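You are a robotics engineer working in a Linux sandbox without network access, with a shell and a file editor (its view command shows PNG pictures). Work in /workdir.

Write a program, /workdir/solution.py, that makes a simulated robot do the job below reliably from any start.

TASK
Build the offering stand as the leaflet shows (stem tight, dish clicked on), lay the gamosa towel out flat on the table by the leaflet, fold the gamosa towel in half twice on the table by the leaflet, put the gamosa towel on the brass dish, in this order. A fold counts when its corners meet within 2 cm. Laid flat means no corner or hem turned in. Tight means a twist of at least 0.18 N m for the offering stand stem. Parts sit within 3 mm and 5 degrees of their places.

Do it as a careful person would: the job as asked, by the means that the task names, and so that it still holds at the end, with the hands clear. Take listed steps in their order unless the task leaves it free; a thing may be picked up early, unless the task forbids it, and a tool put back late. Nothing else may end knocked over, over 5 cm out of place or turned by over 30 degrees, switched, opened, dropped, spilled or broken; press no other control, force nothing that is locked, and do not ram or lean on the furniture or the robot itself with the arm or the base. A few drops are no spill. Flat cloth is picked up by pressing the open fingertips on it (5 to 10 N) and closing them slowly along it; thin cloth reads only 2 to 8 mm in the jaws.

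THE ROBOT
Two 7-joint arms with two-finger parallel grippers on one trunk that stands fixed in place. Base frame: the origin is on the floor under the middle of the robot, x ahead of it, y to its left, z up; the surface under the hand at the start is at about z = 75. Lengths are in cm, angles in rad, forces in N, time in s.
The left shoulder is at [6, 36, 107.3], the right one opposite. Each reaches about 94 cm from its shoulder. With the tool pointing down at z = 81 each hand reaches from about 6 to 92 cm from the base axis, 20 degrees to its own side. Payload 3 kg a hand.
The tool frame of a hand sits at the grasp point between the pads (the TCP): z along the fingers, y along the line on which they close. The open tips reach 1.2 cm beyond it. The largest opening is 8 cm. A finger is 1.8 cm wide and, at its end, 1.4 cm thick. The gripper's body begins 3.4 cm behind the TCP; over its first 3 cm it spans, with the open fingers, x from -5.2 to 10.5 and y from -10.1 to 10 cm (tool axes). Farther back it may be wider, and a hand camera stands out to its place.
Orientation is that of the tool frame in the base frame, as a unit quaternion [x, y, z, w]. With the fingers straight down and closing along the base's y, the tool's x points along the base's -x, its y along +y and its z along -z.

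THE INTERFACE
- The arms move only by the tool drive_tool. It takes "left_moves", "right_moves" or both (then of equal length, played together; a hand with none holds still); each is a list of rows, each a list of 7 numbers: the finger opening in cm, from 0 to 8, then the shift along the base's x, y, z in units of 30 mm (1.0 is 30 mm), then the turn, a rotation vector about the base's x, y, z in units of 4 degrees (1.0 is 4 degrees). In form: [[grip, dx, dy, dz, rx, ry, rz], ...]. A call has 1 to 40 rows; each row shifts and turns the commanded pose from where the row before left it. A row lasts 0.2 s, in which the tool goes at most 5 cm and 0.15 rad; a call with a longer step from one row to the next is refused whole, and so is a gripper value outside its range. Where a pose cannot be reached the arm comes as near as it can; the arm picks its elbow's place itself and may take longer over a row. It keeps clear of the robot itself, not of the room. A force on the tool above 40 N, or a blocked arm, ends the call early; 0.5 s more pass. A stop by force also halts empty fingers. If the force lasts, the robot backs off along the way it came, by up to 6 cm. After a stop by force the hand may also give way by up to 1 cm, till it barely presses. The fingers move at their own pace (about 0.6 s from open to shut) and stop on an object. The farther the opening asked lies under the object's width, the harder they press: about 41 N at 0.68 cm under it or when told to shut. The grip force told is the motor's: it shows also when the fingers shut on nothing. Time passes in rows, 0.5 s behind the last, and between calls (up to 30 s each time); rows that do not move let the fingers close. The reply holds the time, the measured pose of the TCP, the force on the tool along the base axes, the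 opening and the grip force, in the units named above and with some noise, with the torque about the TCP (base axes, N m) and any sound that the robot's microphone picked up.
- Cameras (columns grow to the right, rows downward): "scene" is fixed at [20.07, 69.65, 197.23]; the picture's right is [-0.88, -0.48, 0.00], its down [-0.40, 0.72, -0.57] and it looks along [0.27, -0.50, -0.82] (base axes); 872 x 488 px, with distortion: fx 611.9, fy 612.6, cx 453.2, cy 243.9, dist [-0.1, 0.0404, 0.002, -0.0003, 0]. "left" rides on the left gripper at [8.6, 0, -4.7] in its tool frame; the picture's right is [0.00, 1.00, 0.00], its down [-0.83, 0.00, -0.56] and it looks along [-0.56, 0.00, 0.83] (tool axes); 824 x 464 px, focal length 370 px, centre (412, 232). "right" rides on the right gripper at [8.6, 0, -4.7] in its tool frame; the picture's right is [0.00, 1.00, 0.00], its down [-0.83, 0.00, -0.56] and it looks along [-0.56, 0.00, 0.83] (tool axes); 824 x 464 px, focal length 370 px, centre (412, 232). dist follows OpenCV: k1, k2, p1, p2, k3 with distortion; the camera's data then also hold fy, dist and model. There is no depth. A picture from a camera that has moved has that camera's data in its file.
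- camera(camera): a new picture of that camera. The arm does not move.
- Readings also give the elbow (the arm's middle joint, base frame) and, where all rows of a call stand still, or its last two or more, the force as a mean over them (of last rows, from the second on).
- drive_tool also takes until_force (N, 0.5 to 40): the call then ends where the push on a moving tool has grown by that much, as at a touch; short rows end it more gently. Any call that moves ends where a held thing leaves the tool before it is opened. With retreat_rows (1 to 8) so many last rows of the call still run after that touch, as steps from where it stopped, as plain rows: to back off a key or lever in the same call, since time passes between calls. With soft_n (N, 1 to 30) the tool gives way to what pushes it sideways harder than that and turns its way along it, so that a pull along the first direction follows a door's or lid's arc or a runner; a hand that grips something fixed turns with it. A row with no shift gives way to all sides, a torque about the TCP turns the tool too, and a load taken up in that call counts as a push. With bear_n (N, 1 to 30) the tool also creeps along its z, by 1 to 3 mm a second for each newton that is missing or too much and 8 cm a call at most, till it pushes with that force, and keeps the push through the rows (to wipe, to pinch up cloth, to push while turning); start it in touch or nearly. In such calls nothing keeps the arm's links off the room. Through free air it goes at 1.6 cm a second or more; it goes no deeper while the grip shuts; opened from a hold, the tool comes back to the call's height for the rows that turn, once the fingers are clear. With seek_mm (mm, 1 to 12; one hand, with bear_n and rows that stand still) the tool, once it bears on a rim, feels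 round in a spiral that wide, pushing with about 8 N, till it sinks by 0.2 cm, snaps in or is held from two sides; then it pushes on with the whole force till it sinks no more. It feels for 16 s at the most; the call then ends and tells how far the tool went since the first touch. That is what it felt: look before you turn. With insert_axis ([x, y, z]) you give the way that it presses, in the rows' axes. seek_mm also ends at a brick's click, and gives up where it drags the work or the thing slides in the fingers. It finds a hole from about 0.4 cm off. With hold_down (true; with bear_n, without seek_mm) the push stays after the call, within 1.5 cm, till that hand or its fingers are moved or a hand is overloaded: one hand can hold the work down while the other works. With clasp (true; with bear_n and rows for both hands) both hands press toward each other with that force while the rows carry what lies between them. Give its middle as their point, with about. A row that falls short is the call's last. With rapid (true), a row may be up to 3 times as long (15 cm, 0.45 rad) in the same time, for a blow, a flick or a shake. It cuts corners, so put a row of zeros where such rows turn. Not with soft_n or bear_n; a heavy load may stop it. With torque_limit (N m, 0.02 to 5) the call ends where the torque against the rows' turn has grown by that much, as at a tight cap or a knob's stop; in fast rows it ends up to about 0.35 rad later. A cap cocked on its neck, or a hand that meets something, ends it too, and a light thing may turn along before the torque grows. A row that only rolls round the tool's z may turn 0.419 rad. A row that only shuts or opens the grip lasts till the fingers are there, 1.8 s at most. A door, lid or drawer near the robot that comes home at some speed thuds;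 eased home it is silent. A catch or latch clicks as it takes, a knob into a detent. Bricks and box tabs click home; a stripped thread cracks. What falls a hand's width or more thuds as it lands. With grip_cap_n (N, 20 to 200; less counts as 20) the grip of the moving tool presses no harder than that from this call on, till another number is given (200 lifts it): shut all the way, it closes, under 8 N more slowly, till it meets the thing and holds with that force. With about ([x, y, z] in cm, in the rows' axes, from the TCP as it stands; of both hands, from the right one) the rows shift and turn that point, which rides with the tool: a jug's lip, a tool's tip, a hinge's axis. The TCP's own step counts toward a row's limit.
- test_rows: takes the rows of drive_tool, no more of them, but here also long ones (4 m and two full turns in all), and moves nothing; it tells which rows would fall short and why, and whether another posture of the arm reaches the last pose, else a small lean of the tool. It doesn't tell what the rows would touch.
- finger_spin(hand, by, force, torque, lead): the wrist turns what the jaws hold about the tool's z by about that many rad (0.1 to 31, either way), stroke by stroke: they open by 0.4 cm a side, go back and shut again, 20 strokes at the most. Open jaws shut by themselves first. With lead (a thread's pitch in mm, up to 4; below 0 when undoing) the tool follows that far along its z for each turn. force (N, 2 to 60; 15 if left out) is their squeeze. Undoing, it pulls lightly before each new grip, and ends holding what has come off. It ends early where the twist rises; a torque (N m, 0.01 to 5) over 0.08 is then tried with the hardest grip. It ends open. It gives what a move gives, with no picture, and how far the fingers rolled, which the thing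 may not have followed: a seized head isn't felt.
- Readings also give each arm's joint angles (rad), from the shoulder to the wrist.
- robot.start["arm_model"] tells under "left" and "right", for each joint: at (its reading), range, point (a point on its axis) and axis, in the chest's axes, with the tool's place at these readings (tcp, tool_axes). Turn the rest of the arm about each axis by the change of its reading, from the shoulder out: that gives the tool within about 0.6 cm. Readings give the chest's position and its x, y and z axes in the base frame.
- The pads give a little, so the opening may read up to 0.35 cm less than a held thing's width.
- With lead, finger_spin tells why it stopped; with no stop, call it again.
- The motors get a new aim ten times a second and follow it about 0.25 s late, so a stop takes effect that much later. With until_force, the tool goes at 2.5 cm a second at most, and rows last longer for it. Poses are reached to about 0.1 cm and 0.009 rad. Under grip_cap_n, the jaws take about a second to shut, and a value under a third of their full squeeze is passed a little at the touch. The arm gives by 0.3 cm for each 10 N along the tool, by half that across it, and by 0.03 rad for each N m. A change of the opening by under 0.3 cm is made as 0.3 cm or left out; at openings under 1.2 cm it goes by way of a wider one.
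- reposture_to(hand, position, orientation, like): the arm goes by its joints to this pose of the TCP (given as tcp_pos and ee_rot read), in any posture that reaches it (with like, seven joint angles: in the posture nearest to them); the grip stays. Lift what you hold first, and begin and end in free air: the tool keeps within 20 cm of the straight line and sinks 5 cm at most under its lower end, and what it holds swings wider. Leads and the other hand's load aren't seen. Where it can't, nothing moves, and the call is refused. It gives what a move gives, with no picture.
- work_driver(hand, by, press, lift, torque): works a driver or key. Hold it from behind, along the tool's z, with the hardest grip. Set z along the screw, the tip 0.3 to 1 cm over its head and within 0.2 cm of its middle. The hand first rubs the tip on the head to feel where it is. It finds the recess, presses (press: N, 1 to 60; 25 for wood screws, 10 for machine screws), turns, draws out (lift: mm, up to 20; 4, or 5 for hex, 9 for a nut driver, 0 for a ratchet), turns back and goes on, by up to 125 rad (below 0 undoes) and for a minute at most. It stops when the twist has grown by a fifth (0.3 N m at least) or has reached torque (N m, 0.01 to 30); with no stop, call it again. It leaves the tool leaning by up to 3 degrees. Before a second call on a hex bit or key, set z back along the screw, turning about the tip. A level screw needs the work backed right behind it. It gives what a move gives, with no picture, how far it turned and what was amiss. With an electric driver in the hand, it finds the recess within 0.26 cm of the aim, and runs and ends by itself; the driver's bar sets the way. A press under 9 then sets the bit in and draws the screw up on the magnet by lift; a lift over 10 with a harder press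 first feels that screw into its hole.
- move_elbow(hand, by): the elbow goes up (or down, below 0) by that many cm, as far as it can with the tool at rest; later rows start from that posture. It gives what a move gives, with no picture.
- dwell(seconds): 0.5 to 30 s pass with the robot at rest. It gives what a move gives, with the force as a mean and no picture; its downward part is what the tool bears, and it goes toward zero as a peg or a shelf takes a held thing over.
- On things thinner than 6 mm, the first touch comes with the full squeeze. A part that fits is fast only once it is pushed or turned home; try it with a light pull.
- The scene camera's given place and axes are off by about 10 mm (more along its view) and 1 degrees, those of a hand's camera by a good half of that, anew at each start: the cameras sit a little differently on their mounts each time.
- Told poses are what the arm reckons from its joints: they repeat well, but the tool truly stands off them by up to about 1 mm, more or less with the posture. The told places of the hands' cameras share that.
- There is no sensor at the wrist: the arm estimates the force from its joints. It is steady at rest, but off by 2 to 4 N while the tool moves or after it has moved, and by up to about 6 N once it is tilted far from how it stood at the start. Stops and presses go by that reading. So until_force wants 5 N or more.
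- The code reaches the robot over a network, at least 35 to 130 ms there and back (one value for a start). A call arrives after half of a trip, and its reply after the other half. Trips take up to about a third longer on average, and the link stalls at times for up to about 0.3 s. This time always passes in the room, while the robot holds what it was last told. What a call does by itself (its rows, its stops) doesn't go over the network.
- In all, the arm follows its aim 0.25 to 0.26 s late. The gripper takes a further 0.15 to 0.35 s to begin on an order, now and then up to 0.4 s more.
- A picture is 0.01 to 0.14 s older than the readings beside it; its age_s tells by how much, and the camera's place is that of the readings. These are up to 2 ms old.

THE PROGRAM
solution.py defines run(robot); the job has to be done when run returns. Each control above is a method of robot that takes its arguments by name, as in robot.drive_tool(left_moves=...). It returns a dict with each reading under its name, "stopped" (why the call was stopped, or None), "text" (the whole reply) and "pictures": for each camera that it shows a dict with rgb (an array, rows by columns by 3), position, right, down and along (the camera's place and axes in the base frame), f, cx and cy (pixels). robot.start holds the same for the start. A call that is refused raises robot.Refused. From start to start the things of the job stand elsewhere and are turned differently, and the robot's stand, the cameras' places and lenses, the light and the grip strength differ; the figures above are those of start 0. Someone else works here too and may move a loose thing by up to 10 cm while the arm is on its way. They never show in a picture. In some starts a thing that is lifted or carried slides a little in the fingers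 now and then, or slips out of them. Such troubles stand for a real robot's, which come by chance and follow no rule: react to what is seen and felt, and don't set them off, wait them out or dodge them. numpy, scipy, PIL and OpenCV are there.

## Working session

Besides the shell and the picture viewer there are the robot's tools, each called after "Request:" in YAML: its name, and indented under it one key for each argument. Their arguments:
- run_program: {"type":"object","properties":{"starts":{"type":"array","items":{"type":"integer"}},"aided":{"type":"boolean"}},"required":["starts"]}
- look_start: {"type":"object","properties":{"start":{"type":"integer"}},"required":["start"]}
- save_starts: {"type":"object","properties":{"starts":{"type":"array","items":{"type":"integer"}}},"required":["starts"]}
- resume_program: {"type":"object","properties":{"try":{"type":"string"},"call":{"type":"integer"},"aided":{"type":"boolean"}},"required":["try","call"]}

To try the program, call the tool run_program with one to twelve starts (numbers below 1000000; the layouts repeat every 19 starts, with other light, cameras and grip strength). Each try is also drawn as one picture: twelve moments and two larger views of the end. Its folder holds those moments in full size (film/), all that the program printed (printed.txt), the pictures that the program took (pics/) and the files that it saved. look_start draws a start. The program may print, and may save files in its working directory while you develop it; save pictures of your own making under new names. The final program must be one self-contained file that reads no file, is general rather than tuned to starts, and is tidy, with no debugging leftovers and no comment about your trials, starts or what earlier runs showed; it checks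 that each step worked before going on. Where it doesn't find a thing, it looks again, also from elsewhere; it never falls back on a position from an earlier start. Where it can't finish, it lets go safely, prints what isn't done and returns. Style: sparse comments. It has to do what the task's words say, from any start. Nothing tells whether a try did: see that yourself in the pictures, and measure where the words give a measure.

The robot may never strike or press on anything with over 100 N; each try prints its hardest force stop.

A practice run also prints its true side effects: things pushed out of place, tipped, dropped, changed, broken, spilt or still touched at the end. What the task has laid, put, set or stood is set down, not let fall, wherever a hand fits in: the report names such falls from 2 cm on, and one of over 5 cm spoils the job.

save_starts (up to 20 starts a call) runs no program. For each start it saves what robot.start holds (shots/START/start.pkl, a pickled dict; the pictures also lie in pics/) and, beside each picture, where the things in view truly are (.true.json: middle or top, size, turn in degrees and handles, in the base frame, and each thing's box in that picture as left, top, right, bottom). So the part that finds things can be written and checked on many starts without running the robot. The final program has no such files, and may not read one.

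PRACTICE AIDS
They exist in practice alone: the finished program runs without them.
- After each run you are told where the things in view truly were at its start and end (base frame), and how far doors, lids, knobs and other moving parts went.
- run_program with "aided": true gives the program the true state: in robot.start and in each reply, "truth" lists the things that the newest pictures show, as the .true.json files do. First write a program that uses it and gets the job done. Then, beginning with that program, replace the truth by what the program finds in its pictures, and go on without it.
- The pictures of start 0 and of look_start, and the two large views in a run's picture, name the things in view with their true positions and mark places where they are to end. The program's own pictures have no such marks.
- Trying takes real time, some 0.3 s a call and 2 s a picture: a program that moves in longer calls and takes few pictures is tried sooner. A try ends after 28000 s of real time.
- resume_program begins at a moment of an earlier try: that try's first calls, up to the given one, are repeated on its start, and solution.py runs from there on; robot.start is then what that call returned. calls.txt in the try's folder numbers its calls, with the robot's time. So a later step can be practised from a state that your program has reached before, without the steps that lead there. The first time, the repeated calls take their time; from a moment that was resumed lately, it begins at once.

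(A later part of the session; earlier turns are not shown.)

View /workdir/tmp/a.png

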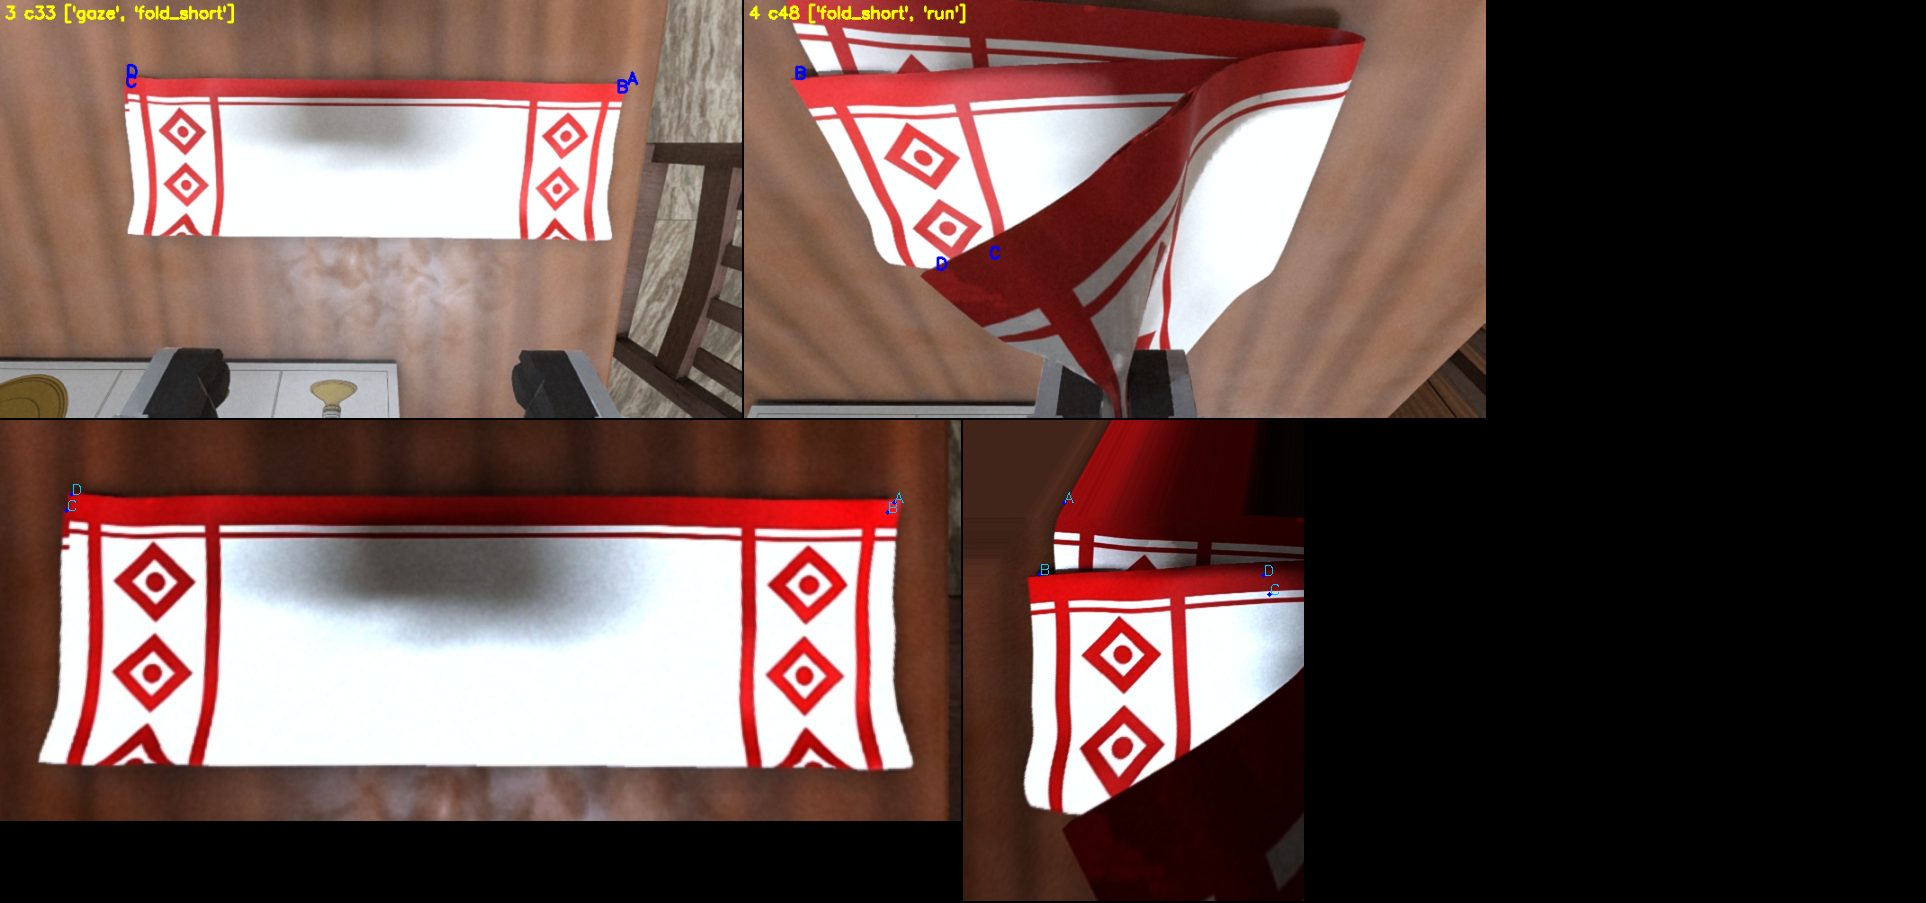

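```bash
cd /workdir; wc -l dev/src/*.py; cat dev/build.sh
```

```text
  298 dev/src/a_motion.py
  160 dev/src/b_view.py
   34 dev/src/c_survey.py
  115 dev/src/d_parts.py
  380 dev/src/e_stand.py
  131 dev/src/f_cloth.py
  415 dev/src/g_towel.py
   16 dev/src/h_run.py
 1549 total
#!/bin/bash
# build.sh [dev files...] : solution.py = src/[a-p]_*.py + dev files
cd /workdir/dev; cat src/[a-p]_*.py > ../solution.py; for f in "$@"; do echo >> ../solution.py; cat $f >> ../solution.py; done; python3 -m py_compile ../solution.py && wc -l ../solution.py
```

```bash
cd /workdir/dev; cat src/g_towel.py
```

```text
def gaze(hand, place, height, yaw=0.0):
    """A picture of a place on the table from above, or from as far out as the arm reaches."""
    for back in range(0, 40, 3):
        pose = viewpoint(at(place - back * heading(yaw), TABLE + height), yaw, rad(10) + math.atan2(back, height))
        if hand.stretch(pose) < 68:
            break
    hand.grip = 8
    hand.move(*hand.way_to(pose, 0))
    return hand.look()


class Towel:
    """Lays the towel flat with a long hem toward the robot, folds it twice and puts it on the dish."""
    LENGTH, WIDTH = 41.2, 26.3
    DISH_FLOOR = 91.55

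    def __init__(self, rig, dish):
        self.rig, self.dish = rig, dish
        self.left, self.right = rig.hands
        self.near = max(3.5, self.left.shoulder[0] + 29)
        self.tolerance = 1.8

    def go(self, hand, *way, **options):
        return hand.move(*(hand.reaching(pose) for pose in way), **options)

    def carry(self, middles, span, yaw, along=(0.0, 1.0), **options):
        """Moves both hands, a span apart, with their middle along a way."""
        offset = at(along, 0) * span / 2
        ways = {hand: [hand.reaching(Pose(middle + hand.side * offset, angle_of(along) - math.pi / 2 - hand.side * yaw), 70)
                       for middle in middles] for hand in self.rig.hands}
        return self.rig.move(ways, **options)

    def holding(self, *hands):
        if min(hand.gap for hand in hands) < 0.08:
            raise Trouble('the cloth is not in the fingers')

    def pinch(self, hand, pose):
        """Presses the open fingertips on the cloth under a pose and closes them along it; tells whether that held."""
        hand.grip = 4.4
        self.go(hand, pose, step=2.5)
        hand.settle(hand.reaching(pose))
        hand.touch(-6 * UP, force=6, step=0.5)
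        self.rig.drive({hand: [[grip] + [0.0] * 6 for grip in (4.4, 4.4, 4.4, 4.4, 3.3, 2.3, 1.3, 0.0, 0.0)]}, bear_n=7)
        hand.grip = 0
        hand.move(hand.pose.moved(2.5 * UP), step=1)
        return hand.gap > 0.08

    def fits(self, hand, pose):
        """Whether a hand can work under a pose: within reach, on the table and clear of the leaflet and the dish."""
        pose = pose.level(TABLE + TIP)
        points = hand_points(pose, 5)
        return (pose.pos[0] > 2.5 and abs(pose.pos[1]) < HALF_WIDTH - 2.5 and 20 < hand.stretch(pose) < 71
                and (points[:, 0] < LEAFLET - 1 + 0.3 * (points[:, 2] - TABLE)).all()
                and np.linalg.norm(points[:, :2] - self.dish, axis=1).min() > 17.5)

    def over(self, hand, corner, inset=3.3, height=6):
        spot = corner.tip + inset * corner.inward
        easy = hand.easy_yaw(spot)
        return Pose(at(spot, TABLE + height), easy + np.clip(wrap(angle_of(corner.inward) - easy), -rad(158), rad(158)))

    def pinch_corner(self, hand, corner):
        for inset in (3.3, 3.5, 3.8, 4.2):
            hand.grip = 8
            self.go(hand, *hand.way_to(self.over(hand, corner, inset, 16), 0))
            corner = next((other for other in Sheet(hand.look(), corner.tip - 12, corner.tip + 12).corners(0.25)
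                           if other.side == corner.side and norm(other.tip - corner.tip) < 3), None)
            if corner is None:
                break
            if self.pinch(hand, self.over(hand, corner, inset)):
                return
        raise Trouble('the corner was not caught')

    def trail(self, yaw):
        """Lets the towel hang from the left hand and draws it out along the table."""
        left, x = self.left, 15
        self.go(left, left.pose.level(max(left.pos[2], 104)), Pose((x, 6, 124), yaw), Pose((x, -3, 124), yaw), step=3)
        self.rig.call('dwell', seconds=1)
        self.go(left, *(Pose((x, y, z), yaw) for y, z in ((2, 117), (21, 103), (39, 95))), step=2)
        self.holding(left)

    def turn_out(self, sheet):
        """Lifts the trailing end and lays it away from the robot, which brings the side of the long hem on top."""
        left, right = self.left.pos, self.right
        away = np.linalg.norm(sheet.cloth - left[:2], axis=1)
        end = sheet.cloth[abs(away - away.max() + 3.5) < 0.5].mean(0)
        if not self.pinch(right, Pose(at(end, TABLE + 6), angle_of(left[:2] - end))):
            return
        start = Pose(left + unit(np.array([9, end[1], 101]) - left) * (norm(right.pos - left) - 2), rad(90))
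        self.go(right, start, step=2.5)
        if right.touch(unit(start.pos - left) * (43 - norm(start.pos - left)), force=6, step=0.4):
            right.move(right.pose.moved(unit(left - right.pos)))
        span = norm(right.pos - left)
        self.holding(*self.rig.hands)
        self.go(right, *(Pose((x, left[1] - math.sqrt(span ** 2 - (x - left[0]) ** 2 - (z - left[2]) ** 2), z), rad(90))
                         for x, z in ((7, 98), (14, 91), (21, 84), (26, 79.5))), step=1.5)
        right.open(7)
        right.move(right.pose.level(96))

    def second_corner(self):
        """Finds the corner at the other end of the long hem that the left hand holds."""
        for turns_left in (3, 2, 1, 0):
            sheet = Sheet(gaze(self.right, np.array([16, 13]), 34, rad(70)))
            for corner in sheet.corners():
                toward = self.left.pos - at(corner.tip, TABLE)
                if corner.side < 0 and 26 < norm(toward) < 41 and corner.hem @ unit(toward[:2]) > 0.5:
                    return corner
            if turns_left:
                self.turn_out(sheet)
        raise Trouble('no second corner showed')

    def tauten(self, most):
        """Draws the hands apart in small steps till the cloth between them is just taut."""
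        left, right = self.left, self.right
        apart, pulls = unit(left.pos - right.pos), []
        while norm(left.pos - right.pos) < most and not (pulls and pulls[-1] > pulls[0] + 4.5):
            step = {hand: self.rig.row(0, hand.pose, hand.pose.moved(hand.side * 0.25 * apart)) for hand in self.rig.hands}
            self.rig.drive({hand: [row] for hand, row in step.items()})
            pulls.append((right.force - left.force) @ apart / 2)
            self.holding(left, right)
        return norm(left.pos - right.pos)

    def let_go(self, grip=7.0):
        """Opens both hands at once, in the air, so that the pleats spring flat."""
        for hand in self.rig.hands:
            hand.grip = grip
        self.rig.drive({hand: [[grip] + [0.0] * 6] * 2 for hand in self.rig.hands})

    def withdraw(self):
        self.rig.move({hand: [hand.pose.level(86), hand.pose.moved([2, 3, 0]).level(104)] for hand in self.rig.hands})
        self.right.park()

    def smooth(self):
        """Strokes the two corners that were just let go outward with the shut fingertips."""
        hands = self.rig.hands
        outward = {hand: unit([-1, hand.side, 0]) for hand in hands}
        self.rig.move({hand: [hand.pose.moved(outward[hand] + 2 * UP)] for hand in hands})
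        for hand in hands:
            hand.open(0)
            hand.move(hand.pose.level(TABLE + 3))
            hand.touch(-3 * UP, force=5, step=0.4)
        self.rig.move({hand: [hand.pose.moved(1.8 * outward[hand])] for hand in hands}, step=0.3, bear_n=4)

    def lay(self):
        near = self.near
        y = next((y for y in np.arange(18, 12, -0.5)
                  if self.left.stretch(self.left.reaching(Pose((near + 27.5, y + 19, 101), 0), 70)) < 70.5), 12)
        span = min(norm(self.left.pos - self.right.pos) - 2, 33)
        self.carry([np.array([near + 12, y + 2, 106])], span, rad(45), step=2.5)
        span = self.tauten(39)
        self.carry([np.array([near + x, y, z]) for x, z in ((26, 104), (27.5, 101))], span, rad(45), step=2)
        self.rig.call('dwell', seconds=1)
        self.carry([np.array([near + x, y, z]) for x, z in ((20, 92), (8.5, 81), (4.5, 79))], span, rad(45), step=1.5)
        self.let_go()
        self.smooth()
        self.withdraw()

    def drop_off(self, *hands):
        """Sets down what the hands hold, away from the table's edges."""
        middle = np.mean([hand.pos for hand in hands], 0)
        shift = at(np.clip(middle[:2], (12, 4), (22, 32)), 80) - middle
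        self.rig.move({hand: [hand.reaching(Pose(hand.pos + shift * [1, 1, down], hand.pose.yaw)) for down in (0.5, 1)] for hand in hands}, step=2)
        self.let_go()

    def take_anywhere(self, hand, sheet, level, usable):
        """Pinches the towel as far out as is usable."""
        spots = sheet.points[cv2.erode(sheet.mask.astype(np.uint8), disc(5)) > 0][::30]
        poses = [Pose(at(spot, level + 8), hand.easy_yaw(spot) + rad(45) * hand.side) for spot in spots]
        poses = sorted(filter(usable, poses), key=lambda pose: -norm(pose.pos[:2] - sheet.cloth.mean(0)))
        for pose in poses[:40:10]:
            self.go(hand, *hand.way_to(pose, level + 14))
            if self.pinch(hand, pose):
                return True
        return False

    def fetch(self):
        """Brings the towel back from the dish or from the right side of the table."""
        hand = self.right
        self.left.park()
        view = gaze(hand, self.dish + [-6, 8], 50)
        if not (self.take_anywhere(hand, Sheet(view, self.dish - 17, self.dish + 17, self.DISH_FLOOR + 0.4), self.DISH_FLOOR,
                                   lambda pose: norm(pose.pos[:2] - self.dish) < 9.5)
                or self.take_anywhere(hand, Sheet(view, (-2, -HALF_WIDTH), (LEAFLET, 20)), TABLE, lambda pose: self.fits(hand, pose))):
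            raise Trouble('the towel was not found within reach')
        self.go(hand, hand.pose.level(hand.pos[2] + 22), Pose((15, 8, 112), 0), step=2)
        self.drop_off(hand)
        hand.park()

    def shuffle(self, sheet, corners):
        """Draws the towel out anew, so that other corners may show."""
        if corners:
            self.pinch_corner(self.left, corners[0])
        elif not self.take_anywhere(self.left, sheet, TABLE, lambda pose: self.fits(self.left, pose)):
            return self.fetch()
        self.trail(rad(70))
        self.drop_off(self.left)

    def unfurl(self, sheet, corners):
        """Takes the two corners of a long hem and lays the towel out by them, if a corner offers itself."""
        lefts, rights = ([corner for corner in corners if self.fits(hand, self.over(hand, corner))] for hand in self.rig.hands)
        firsts = [corner for corner in lefts if corner.side > 0]
        pairs = [(a, b) for a in firsts for b in rights if b.side < 0 and 28 < a.tip[1] - b.tip[1] < 43
                 and min(a.hem @ unit(b.tip - a.tip), b.hem @ unit(a.tip - b.tip)) > 0.8]
        if pairs:
            for hand, corner in zip(self.rig.hands, pairs[0]):
                self.pinch_corner(hand, corner)
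        elif firsts:
            self.pinch_corner(self.left, firsts[0])
            self.trail(0)
            self.pinch_corner(self.right, self.second_corner())
        else:
            return self.shuffle(sheet, lefts)
        self.lay()

    def flat_tips(self, sheet, corners):
        """The four tips from near left round to far left, if the towel lies flat with a long hem toward the robot."""
        quad = [corner for direction in ((-1, 1), (-1, -1), (1, -1), (1, 1)) for corner in corners
                if norm(corner.tip - sheet.tip(direction)) < 1.5]
        if len(quad) == 4:
            tips, inner = (np.array([corner.tip + inset * corner.inward for corner in quad]) for inset in (0, 2))
            sides = np.roll(tips, -1, 0) - tips
            if (abs(np.linalg.norm(sides, axis=1) - [self.LENGTH, self.WIDTH] * 2).max() < 1.5 and abs(sides[0, 0]) < 6
                    and sheet.amount(sheet.mask, np.linspace(inner, np.roll(inner, -1, 0), 40)).min() > 0.5):
                return list(tips)

    def spread(self):
        for _ in range(10):
            try:
                sheet = Sheet(gaze(self.left, np.array([self.near + 13, 17]), 46))
                corners = sheet.corners()
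                tips = self.flat_tips(sheet, corners)
                if tips:
                    return tips
                self.unfurl(sheet, corners)
            except Trouble as trouble:
                print(f'Could not lay the towel flat: {trouble}.')
                self.recover()
        raise Stuck('lay the towel flat')

    def recover(self):
        holders = [hand for hand in self.rig.hands if hand.grip == 0 and hand.gap > 0.08]
        with suppress(Trouble):
            if self.right in holders and norm(self.right.pos[:2] - self.dish) < 14:
                self.go(self.right, Pose(at(self.dish, self.DISH_FLOOR + 4), self.right.pose.yaw), step=2)
            elif holders and max(hand.pos[2] for hand in holders) > TABLE + 6:
                self.drop_off(*holders)
        self.let_go()
        for hand in self.rig.hands[::-1]:
            hand.park()

    def scoop(self, hand, edge, inward, thickness):
        """Takes all layers at an edge: the inner finger pins them while the outer one comes in from the bare table."""
        def pose(gap):
            roll = thickness * (0.05 + 0.7 / (max(gap, 1.3) + 1.4))
            return Pose(at(edge + inward * (4.1 - gap / 2), TABLE + 3), angle_of(inward) - math.pi / 2, inward * roll)

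        hand.grip = 4.5
        hand.move(*hand.way_to(pose(hand.grip), 0), step=3)
        hand.settle(pose(hand.grip))
        hand.touch(-3 * UP, force=5, step=0.5)
        for gap in (3.4, 2.35, 1.3, 0.0):
            start, hand.grip = pose(hand.grip), gap
            half, rest = self.rig.row(gap, start, start.toward(pose(gap), 0.5)), self.rig.row(gap, start, start)
            with suppress(Slip):
                self.rig.drive({hand: [half, half] + [rest] * (1 if gap else 3)}, bear_n=8)

    def fold_long(self, tips):
        """Lifts the towel by the two ends of its middle line, so that the halves hang together, and drags it down again.

        The near half comes to lie on top and slides out a little on the way, so it is given less.
        """
        ends = (tips[0] + tips[3]) / 2, (tips[1] + tips[2]) / 2
        near, along = self.near, unit(ends[0] - ends[1])
        for hand, end, less in zip(self.rig.hands, ends, (0.75, 0.4)):
            mark, yaw = end - hand.side * Corner.DIAMOND[0] * along, angle_of(hand.side * along)
            hand.grip = 8
            self.go(hand, *hand.way_to(Pose(at(mark, TABLE + 13), yaw), 0))
            mark = Sheet(hand.look(), mark - 4, mark + 4).diamond(mark, 1.8)
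            if not self.pinch(hand, Pose(at(mark + less * left_of(along), TABLE + 4), yaw)):
                raise Trouble('the middle of the towel was not caught')
        span = self.tauten(34)
        middle = (self.left.pos + self.right.pos) / 2
        self.carry([at(middle, 90.5)], span - 0.5, -rad(90), along, step=1.5)
        self.carry([np.array([near + 2, 18, 90.5])], span - 0.5, -rad(90), step=1.5)
        span = self.tauten(34)
        self.carry([np.array([near + x, 18, z]) for x, z in ((3, 88), (9.5, 85.5), (16, 81.5), (18.5, 80))], span, -rad(90), step=1)
        self.holding(*self.rig.hands)
        self.let_go(4)
        self.withdraw()
        return np.array([near + 14, 18])

    def take_end(self, hand, edge, inward):
        """Scoops up an end of the strip; the gap of the fingers tells whether both layers came."""
        for thickness in (0.22, 0.28, 0.16):
            self.scoop(hand, edge, inward, thickness)
            hand.move(hand.pose.moved(2.5 * UP), step=1)
            if hand.gap > 0.34:
                return
            hand.open(7)
        raise Trouble('a layer stayed on the table')

    def check(self, tips, what):
        miss = max(norm(a - b) for a, b in itertools.combinations(tips, 2))
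        if miss > self.tolerance:
            raise Trouble(f'the corners {what} are {miss:.1f} cm apart')

    def strip_end(self, sheet, hem):
        """The tips of both layers at an end of the strip; a hidden one is as much shorter as the top one is longer."""
        inward = left_of(hem) * np.sign(left_of(hem)[0])
        outer, top = sheet.stack(hem, inward)
        crease = sheet.raised(sheet.edge(top + 3 * hem, inward), TABLE + 1)
        hidden = 2 * max((crease - outer) @ inward - 12.75, 0) * ((top - outer) @ inward < 0.5)
        return top, outer + hidden * inward

    def fold_short(self, middle):
        """Lifts the right end, drags the left half into its place and brings the held end back onto it."""
        hand = self.left
        sheet = Sheet(gaze(hand, middle, 30), z=TABLE + 0.25)
        along = unit(sheet.tip((-1, 1)) - sheet.tip((-1, -1)))
        axes = np.array([-left_of(along), along])
        for hem in (-along, along):
            held = self.strip_end(sheet, hem)
            self.check(held, 'of the first fold')
        corner = np.mean(held, 0)
        edge = sheet.edge(corner + 5.7 * axes[0], -along)
        self.take_end(hand, edge, along)
        x = 12.5
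        y = next((y for y in np.arange(self.dish[1] + 21, -4) if hand.stretch(Pose((x, y, 116.5), 0)) < 72), -4)

        def trace(*way):
            self.go(hand, *(Pose((x, y + ahead, z), 0) for ahead, z in way), step=2)
            self.holding(hand)

        self.go(hand, hand.pose.moved([0, 4, 14]), step=2)
        trace((8, 116.5), (0, 116.5))
        self.rig.call('dwell', seconds=1)
        trace((1, 114.5), (8, 112), (20, 104), (32, 95), (43, 86.5), (34, 90), (23, 87))
        upper, bottom = self.strip_end(Sheet(hand.look(), (x - 11, y + 2), (x + 12, y + 19), TABLE + 0.25), np.array([0, 1]))
        lower = [upper, bottom + [0, 0.9]]
        goal = np.mean(lower, 0) + axes @ (edge - corner) + [-0.2, 4.1]
        self.go(hand, Pose(at(goal + [0, 4], 83), 0), Pose(at(goal, 80.5), 0), step=1.2)
        self.holding(hand)
        hand.open(7)
        place = goal + [1, 6]
        top = Sheet(gaze(hand, place, 26), place - 16, place + 16, TABLE + 0.4).top_corner((1, 0)).tip
        self.check([*lower, top, top + axes @ (held[1] - held[0])], 'of the second fold')
        hand.park()
        return place

    def push_out(self, corner):
        """Pushes the packet by its long crease, turning it, till its corners stand out over the table's edge."""
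        hand = self.right
        for _ in range(3):
            turn = rad(55) - angle_of(corner.hem)
            spin = turned(UP * turn)[:2, :2]
            middle = corner.tip + 10.3 * corner.hem + 6.6 * corner.end
            way = heading(angle_of(corner.end) + turn / 2)
            shift = -way * max((middle + spin @ (corner.tip - middle))[0] + 4, 0) / way[0]
            finger = middle + 6.6 * corner.end + np.clip(43 * turn / (norm(shift) + 0.1), -5.5, 5.5) * corner.hem
            start = Pose(at(finger + 2.5 * corner.end, TABLE + 3), angle_of(corner.end))
            hand.grip = 5
            self.go(hand, *hand.way_to(start, 83))
            hand.touch(-3 * UP, step=0.5)
            z = hand.pos[2] + 0.2
            hand.move(start.level(z), start.to(at(finger + 0.5 * corner.end, z)),
                      Pose(at(middle + shift + spin @ (finger - middle), z), start.yaw + turn), step=0.4, turn=0.04)
            hand.move(hand.pose.moved([1, 0, 6]))
            corner = Sheet(gaze(hand, middle + shift - [5, 3], 22), middle - 16, middle + 16, TABLE + 0.4).top_corner((1, 0))
            if corner.tip[0] < -3.2:
                return corner
        raise Trouble('the packet did not slide to the edge')

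    def clamp(self, corner):
        """Takes the overhanging corners by their faces, coming in along the table's edge."""
        hand, aim = self.right, heading(rad(15))
        spot = corner.tip + unit(aim + corner.inward) * (-0.8 - corner.tip[0]) / unit(aim + corner.inward)[0]
        grasp = Pose(at(spot, TABLE + 2.8), rad(105), aim * rad(60))
        hand.grip = 5
        beside = grasp.moved([-0.5, -7, -2.8])
        hand.move(*hand.way_to(beside, 90))
        hand.move(grasp.moved([0, 0, -2.8]), grasp, step=0.6)
        hand.open(0)
        hand.stay(2)
        if hand.gap < 0.3:
            raise Trouble('not all layers are in the fingers')

    def offer(self, place):
        """Takes the packet by its corners and draws it over the rim onto the dish."""
        hand = self.right
        sheet = Sheet(gaze(hand, place - [2, 5], 26), place - 16, place + 16, TABLE + 0.4)
        self.clamp(self.push_out(sheet.top_corner((1, 0))))
        start, (x, y) = hand.pose, self.dish + [1.5, 0]
        self.go(hand, start.moved([2, 0, 7]), Pose((12, start.pos[1], 101), start.yaw),
                Pose((x, y + 26, 113), math.pi), step=1.5, turn=0.1)
        self.holding(hand)
        self.go(hand, *(Pose((x, y + ahead, z), math.pi, (0, rad(lean)))
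                        for ahead, z, lean in ((12, 111, 0), (1.5, 103.5, 10), (-7.5, 95.5, 20))), step=1.2)
        self.holding(hand)
        hand.open(4)
        hand.move(hand.pose.moved([0, -3, 4]), hand.pose.level(106), step=1.5)
        sheet = Sheet(gaze(hand, self.dish, 45), self.dish - 17, self.dish + 17, self.DISH_FLOOR + 0.4)
        corner = sheet.top_corner((1, 1))
        if norm(corner.tip + 10.3 * corner.hem + 6.6 * corner.end - self.dish) > 6:
            raise Trouble('the packet is not in the middle of the dish')

    def serve(self):
        """Folds are undone and made anew if their corners miss, with more patience at first than later."""
        for self.tolerance in (1.8, 1.9, 2.0, 2.5, 4.0):
            try:
                return self.offer(self.fold_short(self.fold_long(self.spread())))
            except Trouble as trouble:
                print(f'Starting over with the towel: {trouble}.')
                self.recover()
        raise Stuck('fold the towel and put it on the dish')
```

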